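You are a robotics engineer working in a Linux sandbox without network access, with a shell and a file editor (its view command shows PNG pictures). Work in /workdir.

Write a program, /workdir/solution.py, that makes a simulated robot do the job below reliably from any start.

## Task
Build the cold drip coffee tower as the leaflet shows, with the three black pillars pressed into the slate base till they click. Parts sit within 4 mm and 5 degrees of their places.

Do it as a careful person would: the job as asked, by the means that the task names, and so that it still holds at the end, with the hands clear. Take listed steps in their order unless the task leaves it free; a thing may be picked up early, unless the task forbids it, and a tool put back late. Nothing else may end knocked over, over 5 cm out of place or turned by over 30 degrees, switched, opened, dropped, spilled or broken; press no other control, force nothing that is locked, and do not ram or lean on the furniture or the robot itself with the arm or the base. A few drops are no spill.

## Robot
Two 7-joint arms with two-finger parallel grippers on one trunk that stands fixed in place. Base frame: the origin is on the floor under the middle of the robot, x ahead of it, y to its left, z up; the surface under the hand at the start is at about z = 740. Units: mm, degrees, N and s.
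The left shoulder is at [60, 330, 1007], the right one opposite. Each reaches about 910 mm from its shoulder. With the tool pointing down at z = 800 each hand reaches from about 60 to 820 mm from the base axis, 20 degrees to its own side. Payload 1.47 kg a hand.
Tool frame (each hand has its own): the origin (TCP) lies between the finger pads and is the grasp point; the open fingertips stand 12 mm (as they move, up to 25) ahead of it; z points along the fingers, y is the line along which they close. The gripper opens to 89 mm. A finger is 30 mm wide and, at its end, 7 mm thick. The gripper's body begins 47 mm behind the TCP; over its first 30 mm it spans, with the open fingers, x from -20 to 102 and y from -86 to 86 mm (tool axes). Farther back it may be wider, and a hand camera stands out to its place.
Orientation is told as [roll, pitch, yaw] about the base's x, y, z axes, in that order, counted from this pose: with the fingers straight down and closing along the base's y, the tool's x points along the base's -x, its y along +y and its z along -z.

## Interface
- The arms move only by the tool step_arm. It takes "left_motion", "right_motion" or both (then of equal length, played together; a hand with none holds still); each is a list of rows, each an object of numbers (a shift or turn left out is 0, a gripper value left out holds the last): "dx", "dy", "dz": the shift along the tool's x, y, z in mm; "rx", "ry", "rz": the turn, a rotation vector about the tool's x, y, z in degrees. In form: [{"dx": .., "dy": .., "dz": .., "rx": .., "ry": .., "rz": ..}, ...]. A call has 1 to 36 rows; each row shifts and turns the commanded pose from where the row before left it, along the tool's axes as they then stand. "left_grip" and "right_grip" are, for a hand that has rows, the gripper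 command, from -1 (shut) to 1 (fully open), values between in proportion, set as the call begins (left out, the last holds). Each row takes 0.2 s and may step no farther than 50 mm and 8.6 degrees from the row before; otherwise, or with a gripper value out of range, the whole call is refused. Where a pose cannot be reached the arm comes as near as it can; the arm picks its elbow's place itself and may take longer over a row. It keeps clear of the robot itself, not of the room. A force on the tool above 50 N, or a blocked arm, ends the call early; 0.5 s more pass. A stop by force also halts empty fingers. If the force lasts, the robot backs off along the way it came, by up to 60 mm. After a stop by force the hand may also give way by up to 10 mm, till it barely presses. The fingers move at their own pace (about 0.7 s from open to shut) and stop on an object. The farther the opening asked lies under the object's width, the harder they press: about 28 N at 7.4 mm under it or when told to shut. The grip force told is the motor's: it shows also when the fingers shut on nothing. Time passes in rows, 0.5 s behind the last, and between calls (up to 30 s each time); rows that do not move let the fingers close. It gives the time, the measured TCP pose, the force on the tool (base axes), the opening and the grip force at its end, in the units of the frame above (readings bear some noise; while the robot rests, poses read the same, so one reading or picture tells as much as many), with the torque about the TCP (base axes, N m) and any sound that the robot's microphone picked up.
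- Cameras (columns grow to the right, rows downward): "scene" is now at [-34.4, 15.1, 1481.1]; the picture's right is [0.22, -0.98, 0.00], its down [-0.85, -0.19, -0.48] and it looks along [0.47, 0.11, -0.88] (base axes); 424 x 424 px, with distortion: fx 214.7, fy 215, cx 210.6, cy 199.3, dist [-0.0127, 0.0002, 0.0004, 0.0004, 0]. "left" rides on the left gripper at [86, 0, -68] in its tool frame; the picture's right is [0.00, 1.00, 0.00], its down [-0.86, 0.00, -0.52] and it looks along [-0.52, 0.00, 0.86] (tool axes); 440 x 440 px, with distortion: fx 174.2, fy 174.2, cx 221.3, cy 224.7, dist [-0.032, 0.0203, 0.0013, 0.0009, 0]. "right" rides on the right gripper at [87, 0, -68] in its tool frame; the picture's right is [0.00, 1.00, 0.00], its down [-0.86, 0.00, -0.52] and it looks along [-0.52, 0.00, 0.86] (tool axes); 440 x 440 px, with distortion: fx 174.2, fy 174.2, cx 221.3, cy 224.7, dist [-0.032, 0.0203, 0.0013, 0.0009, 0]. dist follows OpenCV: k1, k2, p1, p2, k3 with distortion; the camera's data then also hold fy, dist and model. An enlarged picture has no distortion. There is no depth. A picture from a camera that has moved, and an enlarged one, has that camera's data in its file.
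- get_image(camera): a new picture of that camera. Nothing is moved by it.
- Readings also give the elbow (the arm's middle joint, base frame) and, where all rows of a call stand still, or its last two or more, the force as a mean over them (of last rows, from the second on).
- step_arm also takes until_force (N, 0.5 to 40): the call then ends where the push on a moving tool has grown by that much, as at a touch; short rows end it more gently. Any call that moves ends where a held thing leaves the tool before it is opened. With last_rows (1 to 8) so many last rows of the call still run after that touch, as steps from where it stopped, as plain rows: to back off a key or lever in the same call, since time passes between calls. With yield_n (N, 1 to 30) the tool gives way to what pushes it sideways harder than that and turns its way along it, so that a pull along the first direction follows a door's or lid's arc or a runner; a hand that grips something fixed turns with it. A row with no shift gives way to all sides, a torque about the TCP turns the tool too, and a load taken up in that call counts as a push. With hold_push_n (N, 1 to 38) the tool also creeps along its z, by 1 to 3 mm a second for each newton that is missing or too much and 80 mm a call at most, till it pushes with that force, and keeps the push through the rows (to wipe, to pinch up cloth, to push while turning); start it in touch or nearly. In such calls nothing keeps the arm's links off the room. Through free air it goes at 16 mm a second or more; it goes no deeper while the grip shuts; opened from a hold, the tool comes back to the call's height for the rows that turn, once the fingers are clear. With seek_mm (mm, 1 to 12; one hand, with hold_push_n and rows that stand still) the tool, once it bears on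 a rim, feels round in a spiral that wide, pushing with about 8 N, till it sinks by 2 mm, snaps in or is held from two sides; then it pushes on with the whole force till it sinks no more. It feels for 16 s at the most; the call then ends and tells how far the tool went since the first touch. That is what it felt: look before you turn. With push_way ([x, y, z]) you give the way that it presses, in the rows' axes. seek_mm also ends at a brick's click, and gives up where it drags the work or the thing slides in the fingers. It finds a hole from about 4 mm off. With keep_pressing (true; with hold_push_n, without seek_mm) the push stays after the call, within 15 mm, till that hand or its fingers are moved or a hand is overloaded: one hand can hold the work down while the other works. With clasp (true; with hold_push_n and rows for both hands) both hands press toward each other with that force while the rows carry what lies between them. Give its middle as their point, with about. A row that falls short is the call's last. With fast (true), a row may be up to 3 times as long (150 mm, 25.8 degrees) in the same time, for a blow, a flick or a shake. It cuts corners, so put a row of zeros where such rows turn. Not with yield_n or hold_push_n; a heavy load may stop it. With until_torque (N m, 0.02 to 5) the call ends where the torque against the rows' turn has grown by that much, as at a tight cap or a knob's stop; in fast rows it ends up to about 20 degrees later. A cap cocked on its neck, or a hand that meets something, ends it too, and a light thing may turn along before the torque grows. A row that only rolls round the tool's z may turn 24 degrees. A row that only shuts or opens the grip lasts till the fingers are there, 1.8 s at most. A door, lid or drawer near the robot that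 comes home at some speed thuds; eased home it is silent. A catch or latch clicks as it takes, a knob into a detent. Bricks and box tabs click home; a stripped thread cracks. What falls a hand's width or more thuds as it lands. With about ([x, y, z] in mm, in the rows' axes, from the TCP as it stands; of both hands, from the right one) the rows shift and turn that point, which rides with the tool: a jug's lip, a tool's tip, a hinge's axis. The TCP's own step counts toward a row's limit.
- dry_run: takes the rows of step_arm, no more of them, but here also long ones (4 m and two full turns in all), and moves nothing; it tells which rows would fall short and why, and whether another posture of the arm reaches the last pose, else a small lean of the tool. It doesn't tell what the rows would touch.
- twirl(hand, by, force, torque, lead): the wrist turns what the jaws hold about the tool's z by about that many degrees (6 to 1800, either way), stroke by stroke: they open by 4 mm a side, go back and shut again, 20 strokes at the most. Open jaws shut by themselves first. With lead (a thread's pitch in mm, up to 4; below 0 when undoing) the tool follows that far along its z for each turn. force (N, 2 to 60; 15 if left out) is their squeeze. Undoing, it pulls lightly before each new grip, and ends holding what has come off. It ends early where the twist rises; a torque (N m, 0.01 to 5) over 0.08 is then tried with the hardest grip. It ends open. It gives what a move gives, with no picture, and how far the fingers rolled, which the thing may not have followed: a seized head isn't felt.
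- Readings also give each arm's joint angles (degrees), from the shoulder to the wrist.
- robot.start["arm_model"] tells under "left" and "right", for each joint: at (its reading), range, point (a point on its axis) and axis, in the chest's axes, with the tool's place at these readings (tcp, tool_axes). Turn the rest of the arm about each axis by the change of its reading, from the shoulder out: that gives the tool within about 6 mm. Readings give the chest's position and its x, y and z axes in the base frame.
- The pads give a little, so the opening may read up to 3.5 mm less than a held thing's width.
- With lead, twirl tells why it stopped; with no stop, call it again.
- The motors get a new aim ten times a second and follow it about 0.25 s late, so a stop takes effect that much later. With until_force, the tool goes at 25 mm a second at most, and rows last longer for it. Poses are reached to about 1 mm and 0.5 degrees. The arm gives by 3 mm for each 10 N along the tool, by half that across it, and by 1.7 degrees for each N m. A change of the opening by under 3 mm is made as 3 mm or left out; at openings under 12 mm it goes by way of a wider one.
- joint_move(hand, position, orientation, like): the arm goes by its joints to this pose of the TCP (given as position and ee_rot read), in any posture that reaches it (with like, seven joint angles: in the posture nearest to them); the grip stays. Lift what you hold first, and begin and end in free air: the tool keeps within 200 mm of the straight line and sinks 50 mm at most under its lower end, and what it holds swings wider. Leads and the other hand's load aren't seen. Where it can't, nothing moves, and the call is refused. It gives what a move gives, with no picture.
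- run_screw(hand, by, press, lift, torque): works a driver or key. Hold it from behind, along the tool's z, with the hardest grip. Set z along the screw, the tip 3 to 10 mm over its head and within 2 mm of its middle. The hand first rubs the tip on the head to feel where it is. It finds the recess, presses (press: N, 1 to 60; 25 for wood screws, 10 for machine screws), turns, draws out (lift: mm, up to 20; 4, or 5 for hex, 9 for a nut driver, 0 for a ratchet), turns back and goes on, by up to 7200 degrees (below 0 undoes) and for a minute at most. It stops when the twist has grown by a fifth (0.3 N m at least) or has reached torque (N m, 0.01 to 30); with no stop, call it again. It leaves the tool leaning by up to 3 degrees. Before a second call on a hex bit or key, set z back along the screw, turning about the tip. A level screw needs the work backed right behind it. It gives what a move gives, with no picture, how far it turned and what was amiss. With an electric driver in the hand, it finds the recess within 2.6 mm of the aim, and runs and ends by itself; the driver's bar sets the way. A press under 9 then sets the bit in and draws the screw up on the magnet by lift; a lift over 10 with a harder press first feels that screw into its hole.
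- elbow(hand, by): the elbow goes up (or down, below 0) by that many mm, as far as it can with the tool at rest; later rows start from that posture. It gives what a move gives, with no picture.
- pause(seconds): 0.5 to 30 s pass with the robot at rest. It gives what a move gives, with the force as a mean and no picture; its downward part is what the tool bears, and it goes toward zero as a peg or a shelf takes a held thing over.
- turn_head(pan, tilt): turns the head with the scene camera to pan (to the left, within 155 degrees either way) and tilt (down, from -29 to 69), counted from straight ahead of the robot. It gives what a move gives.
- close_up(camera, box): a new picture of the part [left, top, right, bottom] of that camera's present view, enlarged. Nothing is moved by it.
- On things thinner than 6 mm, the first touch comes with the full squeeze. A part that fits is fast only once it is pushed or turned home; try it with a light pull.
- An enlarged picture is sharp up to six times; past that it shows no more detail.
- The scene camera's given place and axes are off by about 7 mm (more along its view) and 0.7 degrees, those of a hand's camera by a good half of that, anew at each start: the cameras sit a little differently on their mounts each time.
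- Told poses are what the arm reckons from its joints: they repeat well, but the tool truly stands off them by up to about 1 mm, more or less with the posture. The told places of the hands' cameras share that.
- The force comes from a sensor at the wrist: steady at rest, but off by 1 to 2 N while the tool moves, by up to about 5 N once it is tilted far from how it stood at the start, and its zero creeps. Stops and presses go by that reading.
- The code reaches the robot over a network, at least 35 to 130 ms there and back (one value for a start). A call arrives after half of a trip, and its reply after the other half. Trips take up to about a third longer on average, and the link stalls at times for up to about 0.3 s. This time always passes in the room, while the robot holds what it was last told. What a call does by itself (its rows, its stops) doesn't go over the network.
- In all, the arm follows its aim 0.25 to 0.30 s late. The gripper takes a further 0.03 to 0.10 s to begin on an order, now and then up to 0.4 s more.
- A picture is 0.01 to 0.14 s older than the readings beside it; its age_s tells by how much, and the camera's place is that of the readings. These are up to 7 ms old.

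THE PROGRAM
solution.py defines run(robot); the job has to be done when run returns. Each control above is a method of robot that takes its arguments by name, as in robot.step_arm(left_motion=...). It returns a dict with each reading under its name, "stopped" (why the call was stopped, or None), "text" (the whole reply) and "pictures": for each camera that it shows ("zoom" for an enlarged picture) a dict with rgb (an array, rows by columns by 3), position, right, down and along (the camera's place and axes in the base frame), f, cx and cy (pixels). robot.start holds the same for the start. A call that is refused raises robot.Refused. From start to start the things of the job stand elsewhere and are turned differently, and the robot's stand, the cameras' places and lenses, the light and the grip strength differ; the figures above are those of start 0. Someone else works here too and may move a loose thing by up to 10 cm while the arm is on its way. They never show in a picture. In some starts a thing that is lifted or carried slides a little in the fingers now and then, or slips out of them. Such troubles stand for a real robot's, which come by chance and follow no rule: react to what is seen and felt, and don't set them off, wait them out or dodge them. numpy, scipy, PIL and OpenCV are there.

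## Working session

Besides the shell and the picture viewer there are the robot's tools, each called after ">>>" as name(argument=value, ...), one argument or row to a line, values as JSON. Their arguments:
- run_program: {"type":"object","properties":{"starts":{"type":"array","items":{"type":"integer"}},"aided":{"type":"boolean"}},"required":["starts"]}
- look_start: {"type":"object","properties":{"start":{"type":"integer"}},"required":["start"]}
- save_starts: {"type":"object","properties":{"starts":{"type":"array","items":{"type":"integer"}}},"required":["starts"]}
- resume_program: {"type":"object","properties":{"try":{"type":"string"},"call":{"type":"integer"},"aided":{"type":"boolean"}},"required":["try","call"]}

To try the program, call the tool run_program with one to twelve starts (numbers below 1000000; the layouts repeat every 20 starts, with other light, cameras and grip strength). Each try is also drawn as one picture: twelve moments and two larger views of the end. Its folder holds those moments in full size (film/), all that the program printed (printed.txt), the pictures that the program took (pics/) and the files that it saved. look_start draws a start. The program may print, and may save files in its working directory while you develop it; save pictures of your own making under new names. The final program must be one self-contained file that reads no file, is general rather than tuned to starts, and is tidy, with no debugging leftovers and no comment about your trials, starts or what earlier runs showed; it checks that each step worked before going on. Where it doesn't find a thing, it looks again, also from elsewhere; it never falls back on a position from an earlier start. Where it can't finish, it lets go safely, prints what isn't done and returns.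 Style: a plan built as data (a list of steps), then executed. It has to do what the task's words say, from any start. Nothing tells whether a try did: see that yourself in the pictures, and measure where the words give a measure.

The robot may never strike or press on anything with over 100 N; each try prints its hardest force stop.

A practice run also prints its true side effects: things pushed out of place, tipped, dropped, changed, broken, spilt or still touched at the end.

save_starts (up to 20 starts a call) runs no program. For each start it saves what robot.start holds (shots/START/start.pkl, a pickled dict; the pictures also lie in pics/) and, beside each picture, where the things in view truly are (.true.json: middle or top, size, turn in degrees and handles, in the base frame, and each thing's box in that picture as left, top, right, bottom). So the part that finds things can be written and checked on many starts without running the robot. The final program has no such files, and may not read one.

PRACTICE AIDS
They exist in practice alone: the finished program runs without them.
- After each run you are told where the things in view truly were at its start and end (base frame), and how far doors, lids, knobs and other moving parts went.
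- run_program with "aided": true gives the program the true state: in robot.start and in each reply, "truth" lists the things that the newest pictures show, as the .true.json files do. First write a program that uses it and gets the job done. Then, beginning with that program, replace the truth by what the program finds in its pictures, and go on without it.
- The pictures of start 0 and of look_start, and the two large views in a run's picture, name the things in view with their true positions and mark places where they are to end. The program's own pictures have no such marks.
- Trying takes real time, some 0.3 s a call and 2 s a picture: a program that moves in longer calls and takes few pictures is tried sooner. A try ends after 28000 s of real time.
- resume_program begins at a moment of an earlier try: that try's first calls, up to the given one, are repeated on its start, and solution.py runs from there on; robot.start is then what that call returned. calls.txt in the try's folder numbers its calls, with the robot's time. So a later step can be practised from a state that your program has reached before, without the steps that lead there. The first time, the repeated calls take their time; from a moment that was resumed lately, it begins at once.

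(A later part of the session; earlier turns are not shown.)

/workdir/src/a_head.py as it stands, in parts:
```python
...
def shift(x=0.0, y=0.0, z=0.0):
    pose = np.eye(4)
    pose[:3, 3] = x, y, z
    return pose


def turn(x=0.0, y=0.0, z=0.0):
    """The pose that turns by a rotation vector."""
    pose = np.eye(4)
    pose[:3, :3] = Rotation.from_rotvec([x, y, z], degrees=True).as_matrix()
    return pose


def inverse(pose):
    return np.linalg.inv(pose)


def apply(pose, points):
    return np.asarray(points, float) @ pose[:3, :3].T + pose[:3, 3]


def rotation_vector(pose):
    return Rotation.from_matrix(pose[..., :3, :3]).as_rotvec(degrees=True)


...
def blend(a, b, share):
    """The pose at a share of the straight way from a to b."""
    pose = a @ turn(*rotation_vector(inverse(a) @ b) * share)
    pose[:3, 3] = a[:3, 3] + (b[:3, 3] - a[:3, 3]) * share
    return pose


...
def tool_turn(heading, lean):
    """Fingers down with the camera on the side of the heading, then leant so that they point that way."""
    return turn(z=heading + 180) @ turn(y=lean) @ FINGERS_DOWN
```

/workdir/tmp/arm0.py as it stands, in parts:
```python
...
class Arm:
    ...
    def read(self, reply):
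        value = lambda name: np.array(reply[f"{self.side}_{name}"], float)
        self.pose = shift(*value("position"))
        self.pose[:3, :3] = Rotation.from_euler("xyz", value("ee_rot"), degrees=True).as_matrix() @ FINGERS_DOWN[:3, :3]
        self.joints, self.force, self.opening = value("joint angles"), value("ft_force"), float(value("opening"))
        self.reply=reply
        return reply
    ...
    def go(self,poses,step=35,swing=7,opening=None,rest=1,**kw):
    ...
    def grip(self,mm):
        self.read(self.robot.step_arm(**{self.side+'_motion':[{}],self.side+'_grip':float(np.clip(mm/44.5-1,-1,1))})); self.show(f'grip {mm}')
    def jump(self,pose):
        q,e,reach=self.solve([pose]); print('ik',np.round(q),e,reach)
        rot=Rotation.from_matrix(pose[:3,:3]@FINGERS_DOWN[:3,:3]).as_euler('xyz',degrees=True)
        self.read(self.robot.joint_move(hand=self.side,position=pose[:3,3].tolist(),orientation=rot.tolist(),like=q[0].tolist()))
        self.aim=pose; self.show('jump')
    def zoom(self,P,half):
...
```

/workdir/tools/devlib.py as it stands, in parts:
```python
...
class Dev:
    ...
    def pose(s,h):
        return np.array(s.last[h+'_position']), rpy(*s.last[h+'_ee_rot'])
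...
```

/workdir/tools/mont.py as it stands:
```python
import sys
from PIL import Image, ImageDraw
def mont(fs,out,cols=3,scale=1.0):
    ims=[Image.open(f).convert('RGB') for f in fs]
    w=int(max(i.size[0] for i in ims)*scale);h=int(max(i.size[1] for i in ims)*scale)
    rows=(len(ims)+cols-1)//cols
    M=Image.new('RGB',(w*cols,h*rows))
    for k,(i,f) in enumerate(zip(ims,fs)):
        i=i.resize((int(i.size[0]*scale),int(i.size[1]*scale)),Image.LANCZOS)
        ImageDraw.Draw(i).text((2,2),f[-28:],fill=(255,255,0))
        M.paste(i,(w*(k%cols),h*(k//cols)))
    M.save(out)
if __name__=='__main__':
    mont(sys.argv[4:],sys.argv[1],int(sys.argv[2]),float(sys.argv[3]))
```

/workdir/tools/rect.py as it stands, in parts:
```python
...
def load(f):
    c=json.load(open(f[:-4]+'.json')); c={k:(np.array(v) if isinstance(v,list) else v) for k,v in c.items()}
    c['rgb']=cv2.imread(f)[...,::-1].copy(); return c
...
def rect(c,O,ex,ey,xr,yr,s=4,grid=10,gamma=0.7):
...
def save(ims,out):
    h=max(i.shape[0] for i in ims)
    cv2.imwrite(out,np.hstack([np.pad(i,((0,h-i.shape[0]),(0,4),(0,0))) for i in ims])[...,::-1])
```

```bash
cd /workdir; cut -c1-235 runs/006_start0/printed.txt | sed 's/stopped in row/STOP/; s/the force on the tool changed.*//; s/None J.*\] \[/[/' | sed -n '1,54p' | cut -c1-190;  ls runs/006_start0/pics/*zoom.png | wc -l;  python3 tools/mont.py tmp/m.png 5 0.72 runs/006_start0/pics/*zoom.png
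```

```text
ik [[ 20. -19.   0. 117.  -0.  81. -70.]] [1.69867248e-13] [443.22903877]
right jump aim [ 420. -200. 1080.] -> [419.9, -199.8, 1079.9] [0.1, 0.0, -90.1] F [0.2, 0.0, -0.1] M [-0.01, 0.03, 0.01] op 88.8 0.0 []
ik [[  0. -23.   0. 121.   0.  82.   0.]] [3.09879049e-13] [427.86610022]
left jump aim [ 420.  330. 1080.] -> [420.3, 330.3, 1079.8] [-0.1, 0.0, 180.0] F [-0.2, 0.0, -0.3] M [0.0, -0.02, 0.0] op 88.8 0.1 []
right go aim [ 430. -100.  960.] -> [430.1, -99.7, 959.8] [0.0, 0.0, -89.9] F [0.1, 0.0, -0.2] M [-0.02, 0.02, 0.0] op 88.8 0.1 []
ik [[ 22. -12.   0. 136.  50.  51.  81.]] [5.02159154e-13] [361.01784073]
right jump aim [430. -60. 980.] -> [429.6, -60.5, 979.7] [0.2, -40.0, 89.8] F [0.1, 0.7, -0.1] M [-0.08, 0.02, 0.0] op 88.8 0.1 []
left go aim [411. 330. 932.] -> [410.2, 329.8, 932.0] [-0.1, 0.2, 179.9] F [-0.1, 0.1, -0.3] M [-0.02, -0.01, 0.0] op 40.3 0.1 []
left go aim [411. 330. 862.] -> [410.6, 329.8, 861.9] [-0.1, 0.2, 179.8] F [-0.1, 0.1, 0.0] M [-0.02, -0.01, 0.01] op 40.3 0.0 []
left grip 0 aim [411. 330. 862.] -> [410.6, 329.7, 861.9] [-0.1, 0.2, 179.8] F [0.1, 0.0, 0.0] M [-0.02, 0.01, 0.01] op 18.1 27.9 []
left go aim [411. 330. 877.] -> [410.7, 329.7, 877.1] [-0.1, 0.2, 179.8] F [0.2, 0.0, -0.7] M [0.0, 0.03, 0.01] op 18.1 27.7 []
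left go aim [ 411.  330. 1012.] -> [410.6, 329.9, 1012.0] [-0.1, 0.2, 179.9] F [0.2, 0.1, -0.7] M [-0.01, 0.02, 0.0] op 18.1 27.9 []
left go aim [ 430.  160. 1030.] -> [429.7, 159.7, 1029.9] [-0.1, 0.2, 179.8] F [-0.1, -0.1, -0.4] M [0.02, -0.02, 0.0] op 18.1 27.9 []
left go aim [432.5 223.1 892. ] -> [432.2, 223.3, 891.7] [-0.1, 0.2, 179.8] F [0.1, 0.1, -0.4] M [-0.01, 0.02, 0.0] op 18.1 27.9 []
left go aim [432.5 223.1 847. ] -> [433.0, 223.0, 872.5] [-0.1, 0.2, 179.8] F [0.0, -0.1, 0.1] M [0.0, -0.01, 0.0] op 18.1 28.2 STOP 20 (left hand): 
left go aim [433. 223. 871.] -> [433.2, 223.0, 872.5] [-0.1, 0.1, 179.8] F [-0.5, 0.1, 2.4] M [0.02, 0.07, 0.0] op 18.1 27.9 []
left go aim [433.  223.  869.5] -> [433.3, 222.8, 872.2] [-0.1, 0.1, 179.9] F [-1.0, 0.3, 5.6] M [0.04, 0.15, 0.0] op 18.1 28.4 []
left go aim [433. 223. 868.] -> [433.4, 222.5, 871.8] [-0.2, 0.3, 179.9] F [-1.0, 0.9, 7.1] M [0.08, 0.11, 0.0] op 18.1 27.9 []
left go aim [433.  223.  866.5] -> [433.6, 222.9, 869.6] [0.0, 0.4, 179.8] F [-0.4, -0.2, 5.3] M [0.02, 0.01, 0.0] op 18.1 27.9 []
left go aim [433. 223. 865.] -> [433.9, 222.5, 869.5] [-0.2, 0.3, 179.9] F [-1.0, 0.5, 7.6] M [0.13, 0.07, 0.0] op 18.1 27.2 []
left go aim [433.  223.  863.5] -> [434.8, 222.7, 869.1] [0.0, 0.4, 179.8] F [-1.0, 0.1, 10.4] M [0.04, 0.11, 0.0] op 18.1 27.5 []
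left go aim [433. 223. 862.] -> [435.2, 222.6, 868.7] [0.0, 0.5, 179.9] F [0.1, 1.2, 12.2] M [0.13, 0.02, -0.01] op 18.1 27.8 []
left go aim [433.  223.  860.5] -> [435.1, 222.5, 868.3] [0.0, 0.5, 179.9] F [-0.1, 1.1, 13.6] M [0.11, 0.1, 0.0] op 18.1 28.0 []
left go aim [433. 223. 859.] -> [435.6, 222.2, 868.0] [0.0, 0.5, 179.9] F [-0.3, 1.2, 15.3] M [0.09, 0.12, 0.0] op 18.1 27.9 []
left go aim [433.  223.  857.5] -> [436.4, 222.1, 867.8] [0.0, 0.6, 180.0] F [-0.8, 1.1, 17.3] M [0.13, 0.11, 0.0] op 18.1 28.0 []
left go aim [433. 223. 856.] -> [437.1, 222.1, 867.5] [0.1, 0.8, 179.9] F [-0.9, 0.9, 20.1] M [0.11, 0.07, 0.0] op 18.1 28.1 []
left go aim [433.  223.  854.5] -> [438.2, 222.1, 866.9] [0.1, 0.9, 179.9] F [-1.1, 1.0, 21.2] M [0.1, 0.06, 0.0] op 18.1 27.7 []
left go aim [433.  223.  860.9] -> [436.4, 222.8, 867.0] [0.1, 0.8, 179.9] F [1.8, 0.4, 9.4] M [0.06, -0.13, -0.01] op 18.1 28.2 []
left grip 40 aim [433.  223.  860.9] -> [436.3, 222.8, 866.9] [0.1, 0.8, 179.9] F [0.0, -0.1, -0.1] M [0.01, -0.01, 0.0] op 39.6 0.1 []
left go aim [433.  223.  930.9] -> [432.5, 223.4, 931.3] [0.2, 0.0, 179.9] F [0.1, 0.1, -0.2] M [-0.01, 0.01, -0.01] op 39.6 0.0 []
left go aim [ 433.   223.  1000.9] -> [432.8, 223.2, 1001.3] [0.2, 0.0, 179.9] F [0.2, 0.1, -0.4] M [-0.02, 0.02, -0.01] op 39.6 0.1 []
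[{'name': 'black pillar', 'centre': [435.0, 223.0, 821.0], 'size': [18.0, 18.0, 130.0], 'yaw': -89.0, 'tilt': 3, 'foot_top_z': [756.0, 887.0]}, {'name': 'black pillar', 'centre': [521.0, 330
left go aim [521. 330. 932.] -> [520.4, 330.3, 931.5] [0.2, -0.1, 179.9] F [0.1, 0.0, 0.1] M [-0.01, 0.01, -0.01] op 39.6 0.0 []
left go aim [521. 330. 862.] -> [519.8, 330.5, 861.4] [0.2, -0.2, -179.6] F [0.0, 0.0, -0.2] M [0.0, 0.0, 0.0] op 39.6 0.1 []
left grip 0 aim [521. 330. 862.] -> [519.8, 330.5, 861.5] [0.2, -0.2, -179.6] F [-0.1, 0.1, 0.0] M [0.01, -0.01, 0.0] op 18.1 27.8 []
left go aim [521. 330. 877.] -> [520.3, 330.8, 876.7] [0.2, -0.1, -179.6] F [-0.1, 0.2, -0.8] M [-0.02, -0.02, -0.01] op 18.1 27.7 []
left go aim [ 521.  330. 1012.] -> [520.4, 330.7, 1012.1] [0.2, -0.2, -179.6] F [0.0, 0.2, -0.6] M [-0.04, -0.01, -0.01] op 18.1 27.5 []
left go aim [493.1 144.  892. ] -> [493.1, 143.9, 891.8] [0.2, -0.2, -179.6] F [0.0, 0.1, -0.6] M [-0.02, 0.01, 0.0] op 18.1 27.6 []
left go aim [493.1 144.  847. ] -> [493.4, 144.5, 869.6] [0.2, -0.1, -179.6] F [0.8, 0.1, -0.7] M [-0.06, -0.06, 0.0] op 18.1 27.7 STOP 23 (left hand): 
left go aim [493.4 144.5 868.1] -> [493.6, 144.4, 869.6] [0.2, -0.2, -179.6] F [-0.3, 0.5, 2.1] M [-0.03, 0.0, 0.0] op 18.1 28.0 []
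left go aim [493.4 144.5 866.6] -> [493.9, 144.3, 869.4] [0.1, -0.2, -179.6] F [-1.3, 0.9, 5.6] M [0.01, 0.11, 0.0] op 18.1 27.8 []
left go aim [493.4 144.5 865.1] -> [493.8, 144.3, 868.8] [0.1, -0.1, -179.6] F [-0.6, 1.2, 6.5] M [0.07, 0.1, 0.0] op 18.1 27.6 []
left go aim [493.4 144.5 863.6] -> [493.8, 144.0, 868.0] [0.1, -0.1, -179.5] F [-1.0, 1.5, 7.8] M [0.09, 0.11, 0.0] op 18.1 27.8 []
left go aim [493.4 144.5 862.1] -> [494.5, 144.0, 867.6] [0.1, 0.0, -179.5] F [-1.1, 1.6, 9.4] M [0.13, 0.11, 0.0] op 18.1 28.2 []
left go aim [493.4 144.5 860.6] -> [495.4, 144.2, 866.6] [0.2, 0.1, -179.6] F [-0.9, 0.9, 10.0] M [0.06, 0.11, 0.0] op 18.1 27.8 []
left go aim [493.4 144.5 859.1] -> [495.2, 144.2, 865.1] [0.2, 0.2, -179.6] F [-1.0, 1.1, 10.1] M [0.06, 0.05, 0.0] op 18.1 28.4 []
left go aim [493.4 144.5 857.6] -> [495.2, 144.1, 863.8] [0.2, 0.2, -179.6] F [-0.8, 1.1, 10.6] M [0.07, 0.06, 0.0] op 18.1 28.2 ['heard: snap']
left go aim [493.4 144.5 856.1] -> [495.2, 144.0, 863.8] [0.2, 0.2, -179.6] F [-1.1, 1.2, 11.6] M [0.07, 0.08, 0.01] op 18.1 27.8 []
left go aim [493.4 144.5 854.6] -> [495.3, 143.9, 863.8] [0.2, 0.2, -179.6] F [-2.8, 1.9, 15.4] M [0.1, 0.11, 0.01] op 18.1 27.9 []
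left go aim [493.4 144.5 853.1] -> [495.5, 143.4, 863.7] [0.1, 0.3, -179.6] F [-3.3, 1.6, 16.9] M [0.16, 0.11, 0.0] op 18.1 27.5 []
left go aim [493.4 144.5 851.6] -> [496.5, 143.0, 863.6] [0.1, 0.5, -179.5] F [-3.7, 2.1, 19.9] M [0.16, 0.08, 0.02] op 18.1 28.2 []
left go aim [493.4 144.5 857.6] -> [495.6, 144.1, 863.5] [0.3, 0.5, -179.6] F [1.0, 0.5, 9.2] M [0.01, -0.11, -0.01] op 18.1 27.5 []
left grip 40 aim [493.4 144.5 857.6] -> [495.3, 144.2, 863.4] [0.3, 0.6, -179.5] F [0.2, 0.0, 0.0] M [-0.01, 0.02, 0.0] op 39.6 0.0 []
left go aim [493.4 144.5 927.6] -> [493.6, 144.4, 928.4] [0.1, -0.2, -179.6] F [0.2, 0.2, -0.4] M [-0.03, 0.04, 0.0] op 39.6 0.0 []
21
```

View /workdir/tmp/m.png

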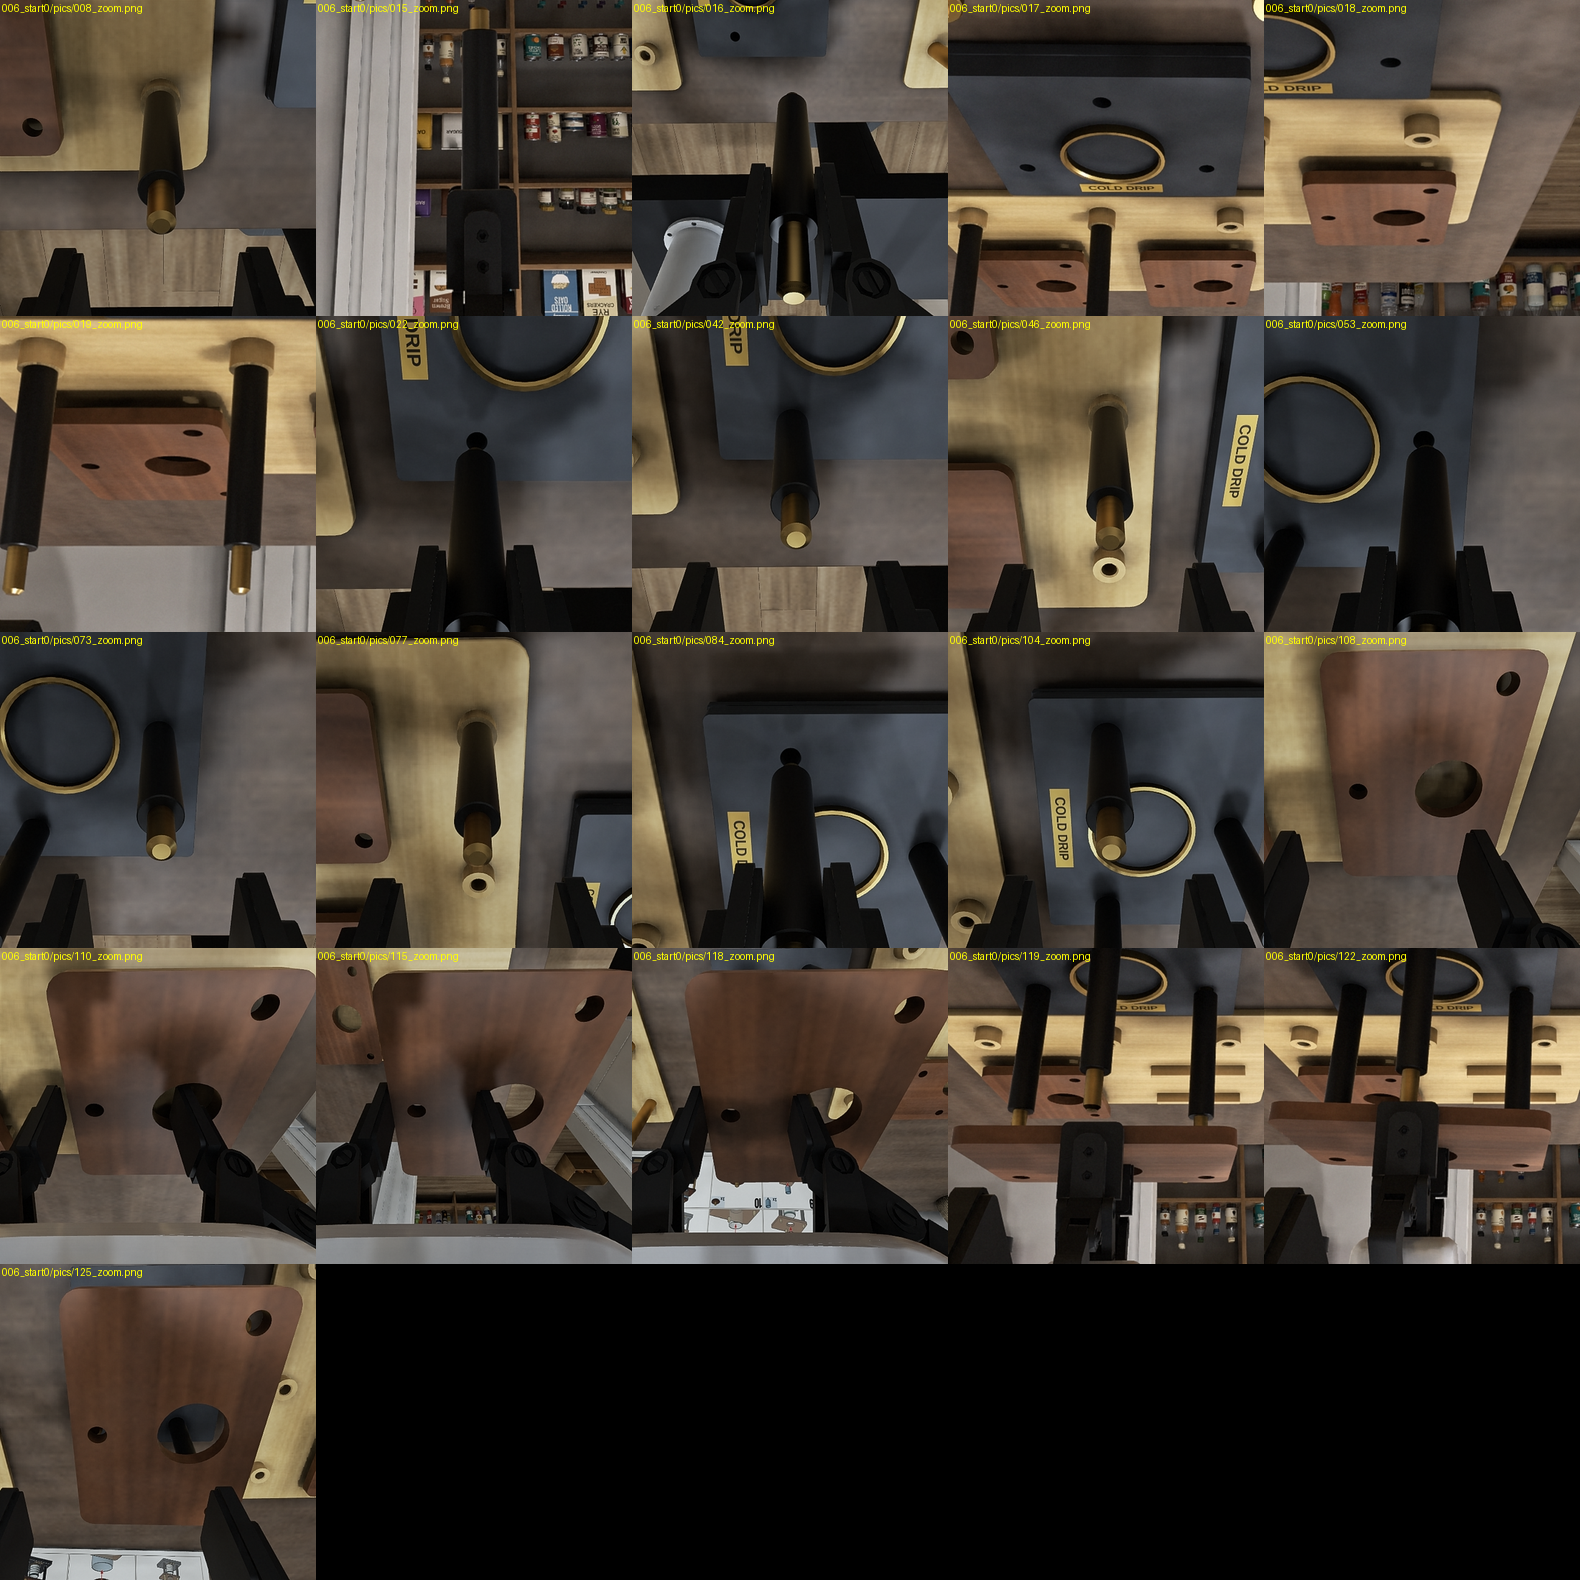

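```bash
cd /workdir; python3 - <<'E'
import sys; sys.path.insert(0,'tools')
from rect import *
ims=[]
def side(n,O,xr,yr,s=5):
    c=load(f'runs/006_start0/pics/{n}_zoom.png'); O=np.array(O,float)
    v=O-c['position']; v[2]=0; v/=np.linalg.norm(v); ex=np.cross(v,[0,0,1])
    ims.append(rect(c,O,ex,[0,0,1],xr,yr,s=s,gamma=.5))
side('015',[429.7,159.7,1029.9-112],(-25,25),(-10,140))
side('019',[521,330,750],(-25,25),(-10,140))
c=load('runs/006_start0/pics/122_zoom.png'); ims.append(rect(c,[521,425,750],[1,0,0],[0,1,0],(-170,170),(-130,130),s=2.5,grid=20))
save(ims,'tmp/m.png')
E
cat > solution.py <<'E'
exec(open('/workdir/tmp/arm0.py').read())
def run(robot):
    L=Arm(robot,'left'); R=Arm(robot,'right')
    R.jump(shift(420,-200,1080)@tool_turn(90,0))
    L.jump(shift(420,330,1080)@tool_turn(0,0))
    B=shift(494,193,0)@turn(z=179)@shift(0,-7,0)
    holes=[apply(B,h) for h in ((62,-22,0),(0,56,0),(-62,-22,0))]
    R.jump(shift(430,-60,980)@tool_turn(-90,-40))
    def tr(name): print([(t['centre'],t['tilt'],t['foot_top_z']) for t in robot.get_image(camera='right')['truth'] if t['name']==name])
    for k,(x,hd,lean) in enumerate(((411,0,0),(521,0,0),(631,0,20))):
        G=shift(x,330,855)@tool_turn(hd,lean)
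        L.go([shift(z=70)@G],opening=40)
        L.go([G],step=15); L.grip(0)
        L.go([shift(z=15)@G],step=5)
        L.go([shift(z=150)@G])
        H=shift(holes[k][0],holes[k][1],855+20)@tool_turn(hd,lean)
        L.go([shift(z=120)@H,H])
        L.go([shift(z=-45)@H],step=1.2,until_force=5,rest=0)
        for i in range(20):
            want=H.copy(); want[2,3]=L.pose[2,3]
            a=turn(*rotation_vector(want@inverse(L.pose))*0.8)@L.aim
            a[:3,3]=L.aim[:3,3]+(want[:3,3]-L.pose[:3,3])*.8+[0,0,-2]
            r=L.go([a])
            if 'snap' in r['text'] or r['stopped'] or L.force[2]>44: break
        tr('black pillar')
        L.go([L.pose])
        L.grip(40)
        tr('black pillar')
        if k==0:
            L.grip(0)
            L.go([shift(x=4)@L.aim],step=1); tr('black pillar'); L.grip(40); tr('black pillar')
            L.grip(0)
            L.go([shift(x=-4)@L.aim],step=1); tr('black pillar'); L.grip(40); tr('black pillar')
            L.grip(0)
            L.go([shift(z=4)@L.aim],step=1); tr('black pillar'); L.go([shift(z=-4)@L.aim],step=1); L.grip(40); tr('black pillar')
        L.go([shift(z=70)@L.aim]); L.zoom([*holes[k][:2],830],70)
        L.go([shift(z=70)@L.aim])
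    D=shift(439,465,760)@turn(z=-90)@shift(0,-15.5,0)
    g=shift(0,46,22.5)@tool_turn(0,0)
    G=D@g
    L.go([blend(L.aim,shift(z=200)@G,.5),shift(z=200)@G,shift(z=60)@G],opening=66)
    L.go([G],step=5,until_force=5); L.grip(0)
    L.go([shift(z=15)@G],step=5)
    L.go([shift(z=170)@G])
    H=B@shift(z=890)@g
    d=(179+90+180)%360-180
    mid=[shift(*(G[:3,3]*(1-t)+H[:3,3]*t)[:2],951)@turn(z=d*t)@shift(*-G[:3,3])@G for t in (.25,.5,.75,1)]
    L.go(mid+[H]); L.zoom(apply(B,[0,15,900]),100)
    L.go([shift(z=-38)@H],step=1.2,until_force=5,rest=0)
    R.zoom([494,193,860],100)
    L.grip(66); L.go([shift(z=70)@L.aim]); L.zoom(apply(B,[0,15,880]),100)
    tr('black pillar'); tr('walnut deck')
E
```

```text
(no output)
```

>>> run_program(
  starts=[0],
  aided=true,
)

```text
start 0: the program ran to its end; ended at 128 s after 99 calls; force stops 0; side effects: none; picture: runs/007_start0/film.png
truly, at the start (base frame, mm): slate base middle [494.0, 193.0, 755.0], turned 179.0 degrees; brass pillar middle [411.0, -10.0, 797.0], turned -90.0 degrees; brass pillar middle [521.0, -10.0, 797.0], turned -90.0 degrees; brass pillar middle [631.0, -10.0, 797.0], turned -90.0 degrees; walnut deck middle [439.0, 465.0, 765.0], turned -90.0 degrees; walnut deck middle [603.0, 465.0, 765.0], turned -90.0 degrees; glass beaker middle [657.0, -69.0, 782.0], turned -94.0 degrees; grounds cup middle [533.0, -189.0, 797.0], turned -90.0 degrees; drip screen middle [495.0, -115.0, 761.0], turned 71.0 degrees; water tank middle [400.0, -211.0, 796.0], turned 150.0 degrees; tank lid middle [400.0, -74.0, 763.0], turned -11.0 degrees; black pillar middle [411.0, 330.0, 815.0], turned -90.0 degrees; black pillar middle [521.0, 330.0, 815.0], turned -90.0 degrees;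 black pillar middle [631.0, 330.0, 815.0], turned -90.0 degrees; bamboo peg board middle [521.0, -105.0, 763.0], turned -90.0 degrees; bamboo rack board middle [521.0, 425.0, 751.0], turned -90.0 degrees
truly, at the end (base frame, mm): slate base middle [494.0, 193.0, 755.0], turned 179.0 degrees; brass pillar middle [411.0, -10.0, 797.0], turned -90.0 degrees; brass pillar middle [521.0, -10.0, 797.0], turned -90.0 degrees; brass pillar middle [631.0, -10.0, 797.0], turned -90.0 degrees; walnut deck middle [494.0, 184.0, 865.0], turned 179.0 degrees; walnut deck middle [603.0, 465.0, 765.0], turned -90.0 degrees; glass beaker middle [657.0, -69.0, 782.0], turned -94.0 degrees; grounds cup middle [533.0, -189.0, 797.0], turned -90.0 degrees; drip screen middle [495.0, -115.0, 761.0], turned 71.0 degrees; water tank middle [400.0, -211.0, 796.0], turned 150.0 degrees; tank lid middle [400.0, -74.0, 763.0], turned -11.0 degrees; black pillar middle [433.0, 223.0, 817.0], turned -90.0 degrees; black pillar middle [494.0, 144.0, 818.0], turned -89.0 degrees; black pillar middle [557.0, 221.0, 817.0], turned -90.0 degrees; bamboo peg board middle [521.0, -105.0, 763.0], turned -90.0 degrees; bamboo rack board middle [521.0, 425.0, 751.0], turned -90.0 degrees
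7.0], 1, [752.0, 882.0])]
left go aim [557.1 220.8 927.3] -> [556.2, 220.1, 928.2] [0.2, 20.6, -179.8] F [-0.3, 0.3, -0.2] M [-0.05, -0.02, 0.02] op 39.6 0.1 None J [  4  -2   9 133  -9  29  21] []
left go aim [557.1 220.8 997.3] -> [556.0, 220.2, 997.7] [0.1, 20.6, -179.8] F [-0.2, 0.4, -0.2] M [-0.06, -0.02, 0.01] op 39.6 0.0 None J [  5  -7   9 127  -6  41  18] []
left go aim [469.5 465.  842.5] -> [468.8, 464.6, 842.8] [-0.4, 0.0, 89.9] F [0.1, 0.1, -0.1] M [-0.01, 0.01, 0.0] op 65.5 0.0 None J [   1    4  -19  136    2   41 -110] []
left go aim [469.5 465.  782.5] -> [469.3, 463.9, 782.4] [-0.4, 0.0, 89.9] F [0.0, 0.0, -0.2] M [0.0, 0.0, 0.0] op 65.5 0.0 None J [   0   12  -17  137    7   31 -114] []
left grip 0 aim [469.5 465.  782.5] -> [469.2, 463.9, 782.5] [-0.2, 0.0, 89.9] F [-0.2, -0.1, -0.2] M [0.01, -0.03, 0.01] op 50.0 27.6 None J [   0   12  -17  137    7   31 -114] []
left go aim [469.5 465.  797.5] -> [468.7, 464.8, 797.3] [-0.2, 0.0, 89.9] F [0.2, 0.1, -1.0] M [-0.01, 0.0, -0.01] op 50.0 28.0 None J [   0   10  -18  137    6   33 -113] []
left go aim [469.5 465.  952.5] -> [468.4, 464.2, 952.9] [-0.2, 0.0, 89.9] F [0.4, -0.1, -1.0] M [0.02, 0.04, 0.0] op 50.0 27.5 None J [   0   -7  -18  127   -2   60 -106] []
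left go aim [493.3 154.  912.5] -> [492.6, 152.9, 912.5] [-0.2, -0.2, -1.0] F [0.1, 0.1, -1.0] M [-0.05, 0.02, 0.0] op 50.0 27.7 None J [  22    3    0  123    0   54 -159] []
left go aim [493.3 154.  874.5] -> [493.0, 153.1, 882.3] [-0.2, -0.2, -1.0] F [0.1, 0.3, 0.2] M [-0.04, 0.05, -0.01] op 50.0 28.0 stopped in row 30 (left hand): the force on the tool changed by as much as was asked; the commanded pose now lies on the row's line, as far along as the tool got J [  22    6    0  125    0   49 -159] ["stopped in row 30 (left hand): the force on the tool changed by as much as was asked; the commanded pose now lies on the row's line, as far along as the tool got"]
left grip 66 aim [493.  153.1 882.3] -> [493.0, 153.1, 882.3] [-0.2, -0.2, -1.0] F [0.2, 0.0, -0.1] M [0.0, 0.03, -0.01] op 65.9 0.0 None J [  22    6    0  125    0   49 -159] []
left go aim [493.  153.1 952.3] -> [492.4, 153.0, 952.0] [-0.2, -0.2, -1.0] F [0.1, 0.0, -0.4] M [-0.01, 0.02, -0.01] op 65.9 0.0 None J [  22    0    0  119    0   60 -159] []
[([433.0, 223.0, 817.0], 0, [752.0, 882.0]), ([494.0, 144.0, 818.0], 1, [752.0, 883.0]), ([557.0, 221.0, 817.0], 1, [752.0, 882.0])]
[([494.0, 184.0, 865.0], 0, [859.0, 870.0]), ([603.0, 465.0, 765.0], 0, [760.0, 770.0])]
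```

View /workdir/tmp/m.png

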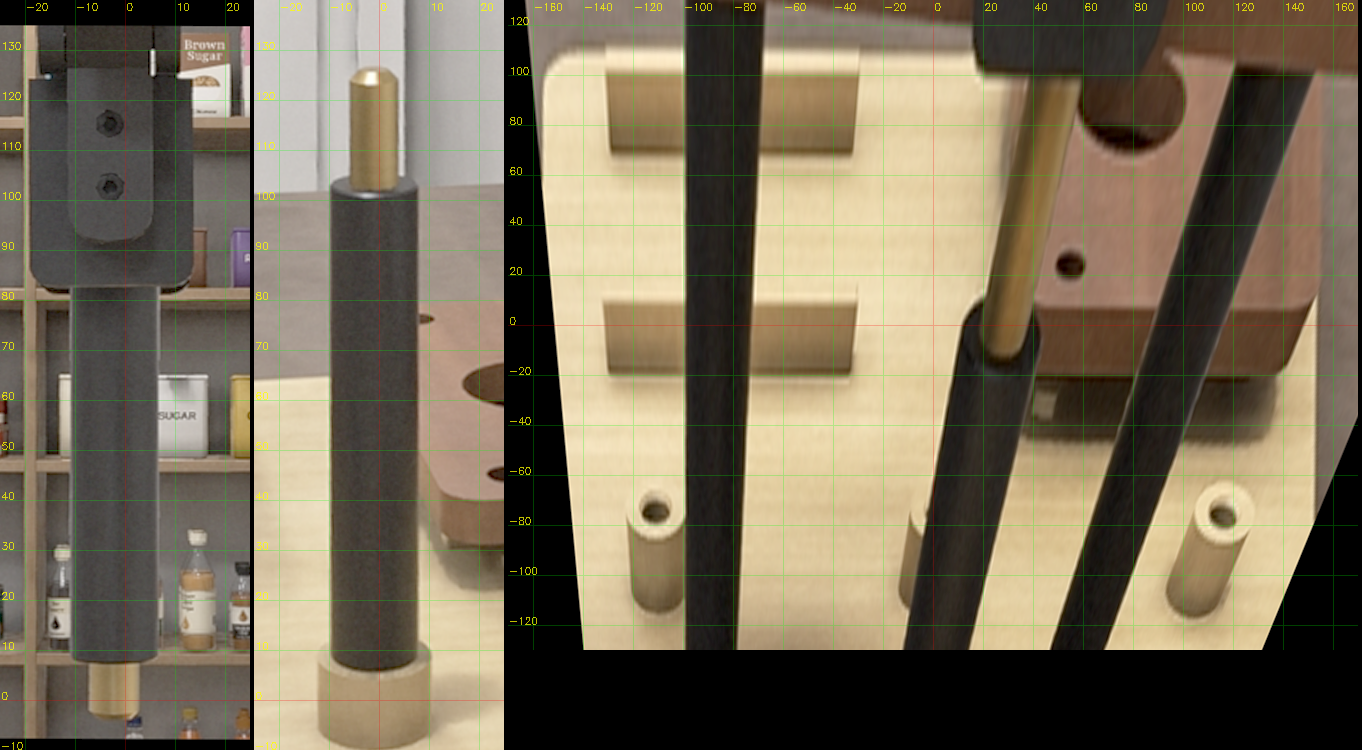

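```bash
cd /workdir; cat runs/007_start0/printed.txt | sed 's/stopped in row/STOP/; s/the force on the tool changed.*//; s/None J.*\] \[/[/; s/left go aim//; s/, (\[521.*//' | cut -c1-140 | awk '/STOP/{p=1} /op 39|op 40/{print; next} p{print}' | sed -n '4,75p'
```

```text
 [432.6 223.1 863.4] -> [432.8, 222.9, 865.4] [-0.1, 0.0, -180.0] F [-0.2, 0.8, 3.7] M [0.06, 0.03, 0.0] op 18.1 27.6 []
 [432.4 223.2 861.4] -> [432.8, 222.7, 865.0] [-0.1, 0.0, -180.0] F [-0.8, 1.2, 6.3] M [0.1, 0.07, 0.0] op 18.1 28.1 []
 [432.2 223.5 859.4] -> [432.9, 223.2, 862.7] [0.1, 0.1, 180.0] F [-0.6, 0.2, 5.5] M [-0.01, 0.08, 0.0] op 18.1 28.0 []
 [431.8 223.4 857.4] -> [433.1, 223.3, 862.3] [0.1, 0.0, 179.9] F [-1.5, 0.2, 8.4] M [-0.05, 0.16, -0.01] op 18.1 28.3 []
 [431.4 223.3 855.4] -> [433.3, 222.9, 861.6] [0.1, 0.2, 180.0] F [-1.4, 0.5, 11.4] M [0.04, 0.14, 0.0] op 18.1 28.3 []
 [430.8 223.4 853.4] -> [433.3, 222.7, 861.3] [0.0, 0.4, -180.0] F [-1.0, 1.1, 13.4] M [0.11, 0.12, 0.0] op 18.1 27.4 []
 [430.1 223.7 851.4] -> [434.0, 222.5, 861.0] [-0.1, 0.3, -180.0] F [0.7, 0.2, 14.6] M [0.02, -0.04, 0.0] op 18.1 28.1 []
 [428.9 224.2 849.4] -> [433.9, 223.0, 860.8] [0.3, 0.3, -180.0] F [0.5, 0.4, 17.1] M [0.01, -0.03, 0.0] op 18.1 28.3 []
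 [427.8 224.2 847.4] -> [434.1, 223.0, 860.1] [0.1, 0.2, -179.8] F [0.2, 0.1, 20.7] M [0.02, 0.0, 0.0] op 18.1 28.2 []
 [426.6 224.3 845.4] -> [432.1, 222.8, 856.4] [0.1, 0.3, -179.9] F [2.2, -0.3, 16.9] M [0.0, -0.09, -0.01] op 18.1 27.7 ['heard: snap']
[([432.0, 223.0, 817.0], 0, [752.0, 882.0])
 [432.1 222.8 856.4] -> [431.9, 222.8, 856.4] [0.1, 0.4, -179.9] F [0.4, -0.1, 0.2] M [0.02, -0.01, 0.01] op 18.1 28.5 []
left grip 40 aim [432.1 222.8 856.4] -> [431.9, 222.8, 856.3] [0.1, 0.4, -179.9] F [0.1, 0.2, 0.1] M [-0.02, 0.01, 0.0] op 39.6 0.0 []
[([432.0, 223.0, 817.0], 0, [752.0, 882.0])
left grip 0 aim [432.1 222.8 856.4] -> [432.0, 222.8, 856.4] [0.1, 0.4, -179.9] F [0.3, 0.1, 0.0] M [-0.03, 0.04, 0.0] op 18.1 28.1 []
 [436.1 222.8 856.4] -> [434.8, 222.7, 856.8] [0.0, -0.1, -179.9] F [-3.4, 0.2, 2.0] M [0.02, 0.23, -0.01] op 18.1 28.3 []
[([434.0, 223.0, 817.0], 2, [752.0, 882.0])
left grip 40 aim [436.1 222.8 856.4] -> [435.3, 223.1, 856.4] [-0.1, 0.4, -179.9] F [0.1, 0.0, -0.1] M [-0.01, 0.02, 0.0] op 39.6 0.0 []
[([434.0, 223.0, 817.0], 2, [752.0, 882.0])
left grip 0 aim [436.1 222.8 856.4] -> [435.2, 223.1, 856.5] [-0.1, 0.4, -179.9] F [0.2, 0.3, 0.0] M [0.0, 0.02, -0.01] op 18.1 27.9 []
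 [432.1 222.8 856.4] -> [432.5, 222.3, 856.6] [-0.2, 0.8, -179.9] F [2.1, 0.7, 0.0] M [0.06, -0.19, 0.0] op 18.1 27.6 []
[([432.0, 223.0, 817.0], 0, [752.0, 882.0])
left grip 40 aim [432.1 222.8 856.4] -> [431.4, 223.2, 856.4] [-0.1, 0.2, -179.9] F [0.2, 0.2, -0.3] M [-0.03, 0.02, 0.0] op 39.6 0.1 []
[([432.0, 223.0, 817.0], 1, [752.0, 882.0])
left grip 0 aim [432.1 222.8 856.4] -> [431.4, 223.2, 856.4] [-0.1, 0.2, -179.9] F [0.4, 0.3, -0.3] M [0.0, 0.03, -0.01] op 18.1 28.2 []
 [432.1 222.8 860.4] -> [431.4, 223.4, 857.5] [0.0, 0.1, -179.9] F [0.2, -0.6, -9.0] M [-0.09, 0.04, -0.01] op 18.1 28.0 []
[([432.0, 223.0, 818.0], 1, [753.0, 883.0])
 [432.1 222.8 856.4] -> [431.8, 222.9, 856.7] [-0.2, 0.1, -179.9] F [-1.4, 0.6, -0.4] M [0.04, 0.09, -0.01] op 18.1 27.8 []
left grip 40 aim [432.1 222.8 856.4] -> [432.2, 222.7, 857.1] [0.0, 0.4, -179.9] F [-0.1, 0.1, -0.2] M [-0.01, -0.02, -0.01] op 39.6 0.0 []
[([432.0, 223.0, 817.0], 0, [752.0, 882.0])
 [432.1 222.8 926.4] -> [431.8, 222.8, 926.7] [0.0, 0.4, -179.9] F [0.1, 0.1, -0.5] M [-0.01, 0.01, 0.0] op 39.6 0.2 []
 [432.1 222.8 996.4] -> [431.2, 222.6, 996.7] [0.0, 0.4, -179.9] F [-0.1, 0.1, -0.1] M [-0.01, -0.02, 0.0] op 39.6 0.0 []
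 [521. 330. 925.] -> [520.5, 330.7, 925.3] [0.1, 0.1, -180.0] F [-0.2, 0.2, -0.1] M [-0.04, -0.03, -0.01] op 39.6 0.0 []
 [521. 330. 855.] -> [521.0, 329.8, 855.3] [0.0, 0.1, -180.0] F [-0.1, 0.1, -0.1] M [-0.01, -0.02, 0.0] op 39.6 0.0 []
left grip 0 aim [521. 330. 855.] -> [521.0, 329.8, 855.4] [0.0, 0.1, -180.0] F [0.0, 0.1, 0.0] M [0.02, 0.0, 0.0] op 18.1 28.3 []
 [521. 330. 870.] -> [520.9, 329.8, 870.2] [0.0, 0.1, -180.0] F [-0.1, 0.0, -0.7] M [-0.01, -0.02, -0.01] op 18.1 27.8 []
 [ 521.  330. 1005.] -> [520.4, 329.9, 1006.0] [0.0, 0.1, -180.0] F [0.0, -0.1, -0.7] M [0.01, -0.01, -0.01] op 18.1 27.5 []
 [493.1 144.  875. ] -> [492.5, 143.9, 875.0] [0.0, 0.1, 180.0] F [-0.1, 0.3, -0.6] M [-0.05, -0.02, 0.0] op 18.1 28.2 []
 [493.1 144.  830. ] -> [492.8, 144.1, 863.2] [0.0, 0.1, -180.0] F [0.2, 0.3, -0.7] M [-0.01, 0.01, 0.0] op 18.1 27.8 STOP 13 (left hand): 
 [493.1 144.  861.2] -> [493.0, 144.0, 863.2] [0.0, 0.0, -180.0] F [-0.4, 0.3, 2.4] M [0.03, 0.07, 0.0] op 18.1 28.3 []
 [493.2 144.  859.2] -> [493.5, 144.0, 862.9] [-0.1, 0.0, -180.0] F [-1.7, 1.0, 6.0] M [0.07, 0.15, 0.0] op 18.1 27.9 []
 [492.9 144.  857.2] -> [494.4, 143.9, 862.2] [-0.1, 0.1, -180.0] F [-1.4, 1.3, 8.0] M [0.07, 0.16, 0.01] op 18.1 27.3 []
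 [491.9 144.1 855.2] -> [494.0, 143.9, 861.4] [0.0, 0.4, -180.0] F [-0.2, 1.0, 9.5] M [0.06, 0.05, 0.0] op 18.1 27.3 []
 [491.2 144.2 853.2] -> [494.6, 143.9, 859.4] [0.0, 0.0, -179.8] F [1.1, 1.7, 9.3] M [0.16, -0.08, -0.01] op 18.1 28.2 []
 [490.1 144.3 851.2] -> [493.7, 144.1, 857.9] [0.2, 0.4, -179.8] F [1.4, 1.6, 10.2] M [0.09, -0.17, 0.0] op 18.1 27.8 ['heard: snap']
[([432.0, 223.0, 817.0], 0, [752.0, 882.0]), ([494.0, 144.0, 818.0], 0, [753.0, 883.0]), ([631.0, 330.0, 815.0], 0, [750.0, 880.0])]
 [493.7 144.1 857.9] -> [493.6, 144.1, 857.9] [0.2, 0.4, -179.8] F [0.0, 0.1, 0.5] M [-0.02, -0.04, 0.01] op 18.1 28.0 []
left grip 40 aim [493.7 144.1 857.9] -> [493.6, 144.2, 857.9] [0.2, 0.4, -179.8] F [0.0, 0.1, 0.0] M [-0.01, -0.01, -0.01] op 39.6 0.1 []
[([432.0, 223.0, 817.0], 0, [752.0, 882.0]), ([494.0, 144.0, 818.0], 0, [753.0, 883.0]), ([631.0, 330.0, 815.0], 0, [750.0, 880.0])]
 [493.7 144.1 927.9] -> [493.9, 143.5, 928.4] [0.2, 0.4, -179.8] F [0.4, 0.1, -0.4] M [-0.02, 0.06, -0.01] op 39.6 0.1 []
 [493.7 144.1 997.9] -> [493.5, 144.2, 998.6] [0.2, 0.4, -179.8] F [0.2, 0.2, -0.3] M [-0.03, 0.02, 0.0] op 39.6 0.1 []
 [631. 330. 925.] -> [631.1, 330.0, 925.7] [0.0, 19.8, -180.0] F [-0.3, 0.3, -0.1] M [-0.04, -0.02, 0.02] op 39.6 0.1 []
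 [631. 330. 855.] -> [631.4, 329.4, 855.6] [0.0, 19.8, 180.0] F [-0.3, 0.3, -0.1] M [-0.04, -0.02, 0.02] op 39.6 0.0 []
left grip 0 aim [631. 330. 855.] -> [631.3, 329.3, 855.4] [0.0, 19.8, -180.0] F [-0.3, 0.2, -0.1] M [-0.04, -0.01, 0.02] op 18.1 28.2 []
 [631. 330. 870.] -> [630.8, 329.7, 870.5] [0.0, 19.8, -180.0] F [-0.2, 0.3, -0.6] M [-0.04, -0.01, 0.01] op 18.1 28.1 []
 [ 631.  330. 1005.] -> [630.7, 329.9, 1005.8] [0.0, 19.8, 180.0] F [-0.3, 0.3, -0.9] M [-0.04, -0.05, 0.02] op 18.1 28.4 []
 [556.5 220.9 875. ] -> [555.8, 220.1, 874.6] [0.0, 19.9, 180.0] F [-0.2, 0.3, -0.6] M [-0.04, -0.01, 0.02] op 18.1 28.1 []
 [556.5 220.9 830. ] -> [556.2, 221.3, 865.1] [0.0, 19.8, 180.0] F [-0.3, 0.6, -0.8] M [0.03, -0.07, 0.03] op 18.1 27.7 STOP 11 (left hand):
 [556.4 221.  863.1] -> [556.2, 220.8, 865.2] [-0.3, 20.1, 179.9] F [-1.9, 1.9, 2.3] M [0.19, 0.14, 0.03] op 18.1 27.7 []
 [556.7 221.1 861.1] -> [556.9, 220.6, 865.1] [-0.2, 20.1, 179.9] F [-2.0, 2.4, 4.9] M [0.23, 0.16, 0.03] op 18.1 27.7 []
 [556.4 221.3 859.1] -> [556.9, 221.5, 863.2] [0.1, 20.1, -179.9] F [-0.1, 2.0, 4.3] M [0.15, -0.01, 0.01] op 18.1 27.8 []
 [556.  220.9 857.1] -> [557.4, 221.4, 863.0] [0.1, 19.9, -179.9] F [-1.9, 2.6, 7.0] M [0.26, 0.12, 0.03] op 18.1 27.8 []
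 [555.3 220.5 855.1] -> [557.3, 220.7, 862.5] [0.0, 20.1, -180.0] F [-1.9, 3.2, 9.1] M [0.26, 0.12, 0.02] op 18.1 27.9 []
 [554.7 220.6 853.1] -> [556.9, 220.8, 861.8] [0.1, 20.3, -180.0] F [-1.6, 2.9, 11.9] M [0.22, 0.1, 0.02] op 18.1 27.7 []
 [554.3 220.7 851.1] -> [556.9, 220.8, 861.4] [0.1, 20.3, -180.0] F [-1.9, 3.0, 13.6] M [0.24, 0.14, 0.02] op 18.1 27.8 []
 [554.  220.8 849.1] -> [557.1, 220.8, 857.3] [0.0, 20.3, -179.9] F [0.2, 2.9, 10.4] M [0.19, -0.15, 0.02] op 18.1 27.8 ['heard: snap']
[([432.0, 223.0, 817.0], 0, [752.0, 882.0]), ([494.0, 144.0, 818.0], 0, [753.0, 883.0]), ([557.0, 221.0, 817.0], 1, [752.0, 882.0])]
 [557.1 220.8 857.3] -> [557.1, 220.5, 857.3] [-0.2, 20.3, -179.9] F [-0.5, 2.4, 0.0] M [0.07, -0.04, 0.02] op 18.1 28.1 []
left grip 40 aim [557.1 220.8 857.3] -> [557.0, 220.0, 857.3] [0.3, 20.4, -179.8] F [-0.5, 0.3, -0.1] M [-0.04, -0.04, 0.02] op 39.6 0.0 []
[([432.0, 223.0, 817.0], 0, [752.0, 882.0]), ([494.0, 144.0, 818.0], 0, [753.0, 883.0]), ([557.0, 221.0, 817.0], 1, [752.0, 882.0])]
 [557.1 220.8 927.3] -> [556.2, 220.1, 928.2] [0.2, 20.6, -179.8] F [-0.3, 0.3, -0.2] M [-0.05, -0.02, 0.02] op 39.6 0.1 []
 [557.1 220.8 997.3] -> [556.0, 220.2, 997.7] [0.1, 20.6, -179.8] F [-0.2, 0.4, -0.2] M [-0.06, -0.02, 0.01] op 39.6 0.0 []
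```

```bash
cd /workdir
cat > solution.py <<'E'
exec(open('/workdir/tmp/arm0.py').read())
import pickle
def run(robot):
    L=Arm(robot,'left'); R=Arm(robot,'right')
    out=[]
    def keep(a,r):
        for k,p in r['pictures'].items(): out.append(dict(side=a.side,kind=k,pic=p,tool=a.pose,opening=a.opening,truth=r['truth']))
    for a,s in ((L,1),(R,-1)):
        a.go([shift(z=1100-a.aim[2,3])@a.aim])
    R.jump(shift(400,-250,1080)@tool_turn(0,10))
    L.jump(shift(400,350,1080)@tool_turn(0,10))
    for a,c in ((L,[540,380,760]),(R,[540,-160,760])):
        keep(a,robot.get_image(camera=a.side)); keep(a,a.zoom(c,230))
    for a,c,p in ((R,[540,-160,760],shift(520,-300,1050)@tool_turn(60,20)),(L,[540,380,760],shift(520,420,1050)@tool_turn(-60,20))):
        a.go([p]); keep(a,robot.get_image(camera=a.side)); keep(a,a.zoom(c,230)); keep(a,a.zoom([540,130,760],200))
    r=robot.get_image(camera='scene'); out.append(dict(side='scene',kind='scene',pic=r['pictures']['scene'],truth=r['truth']))
    pickle.dump(out,open('data.pkl','wb'))
E
```

```text
(no output)
```

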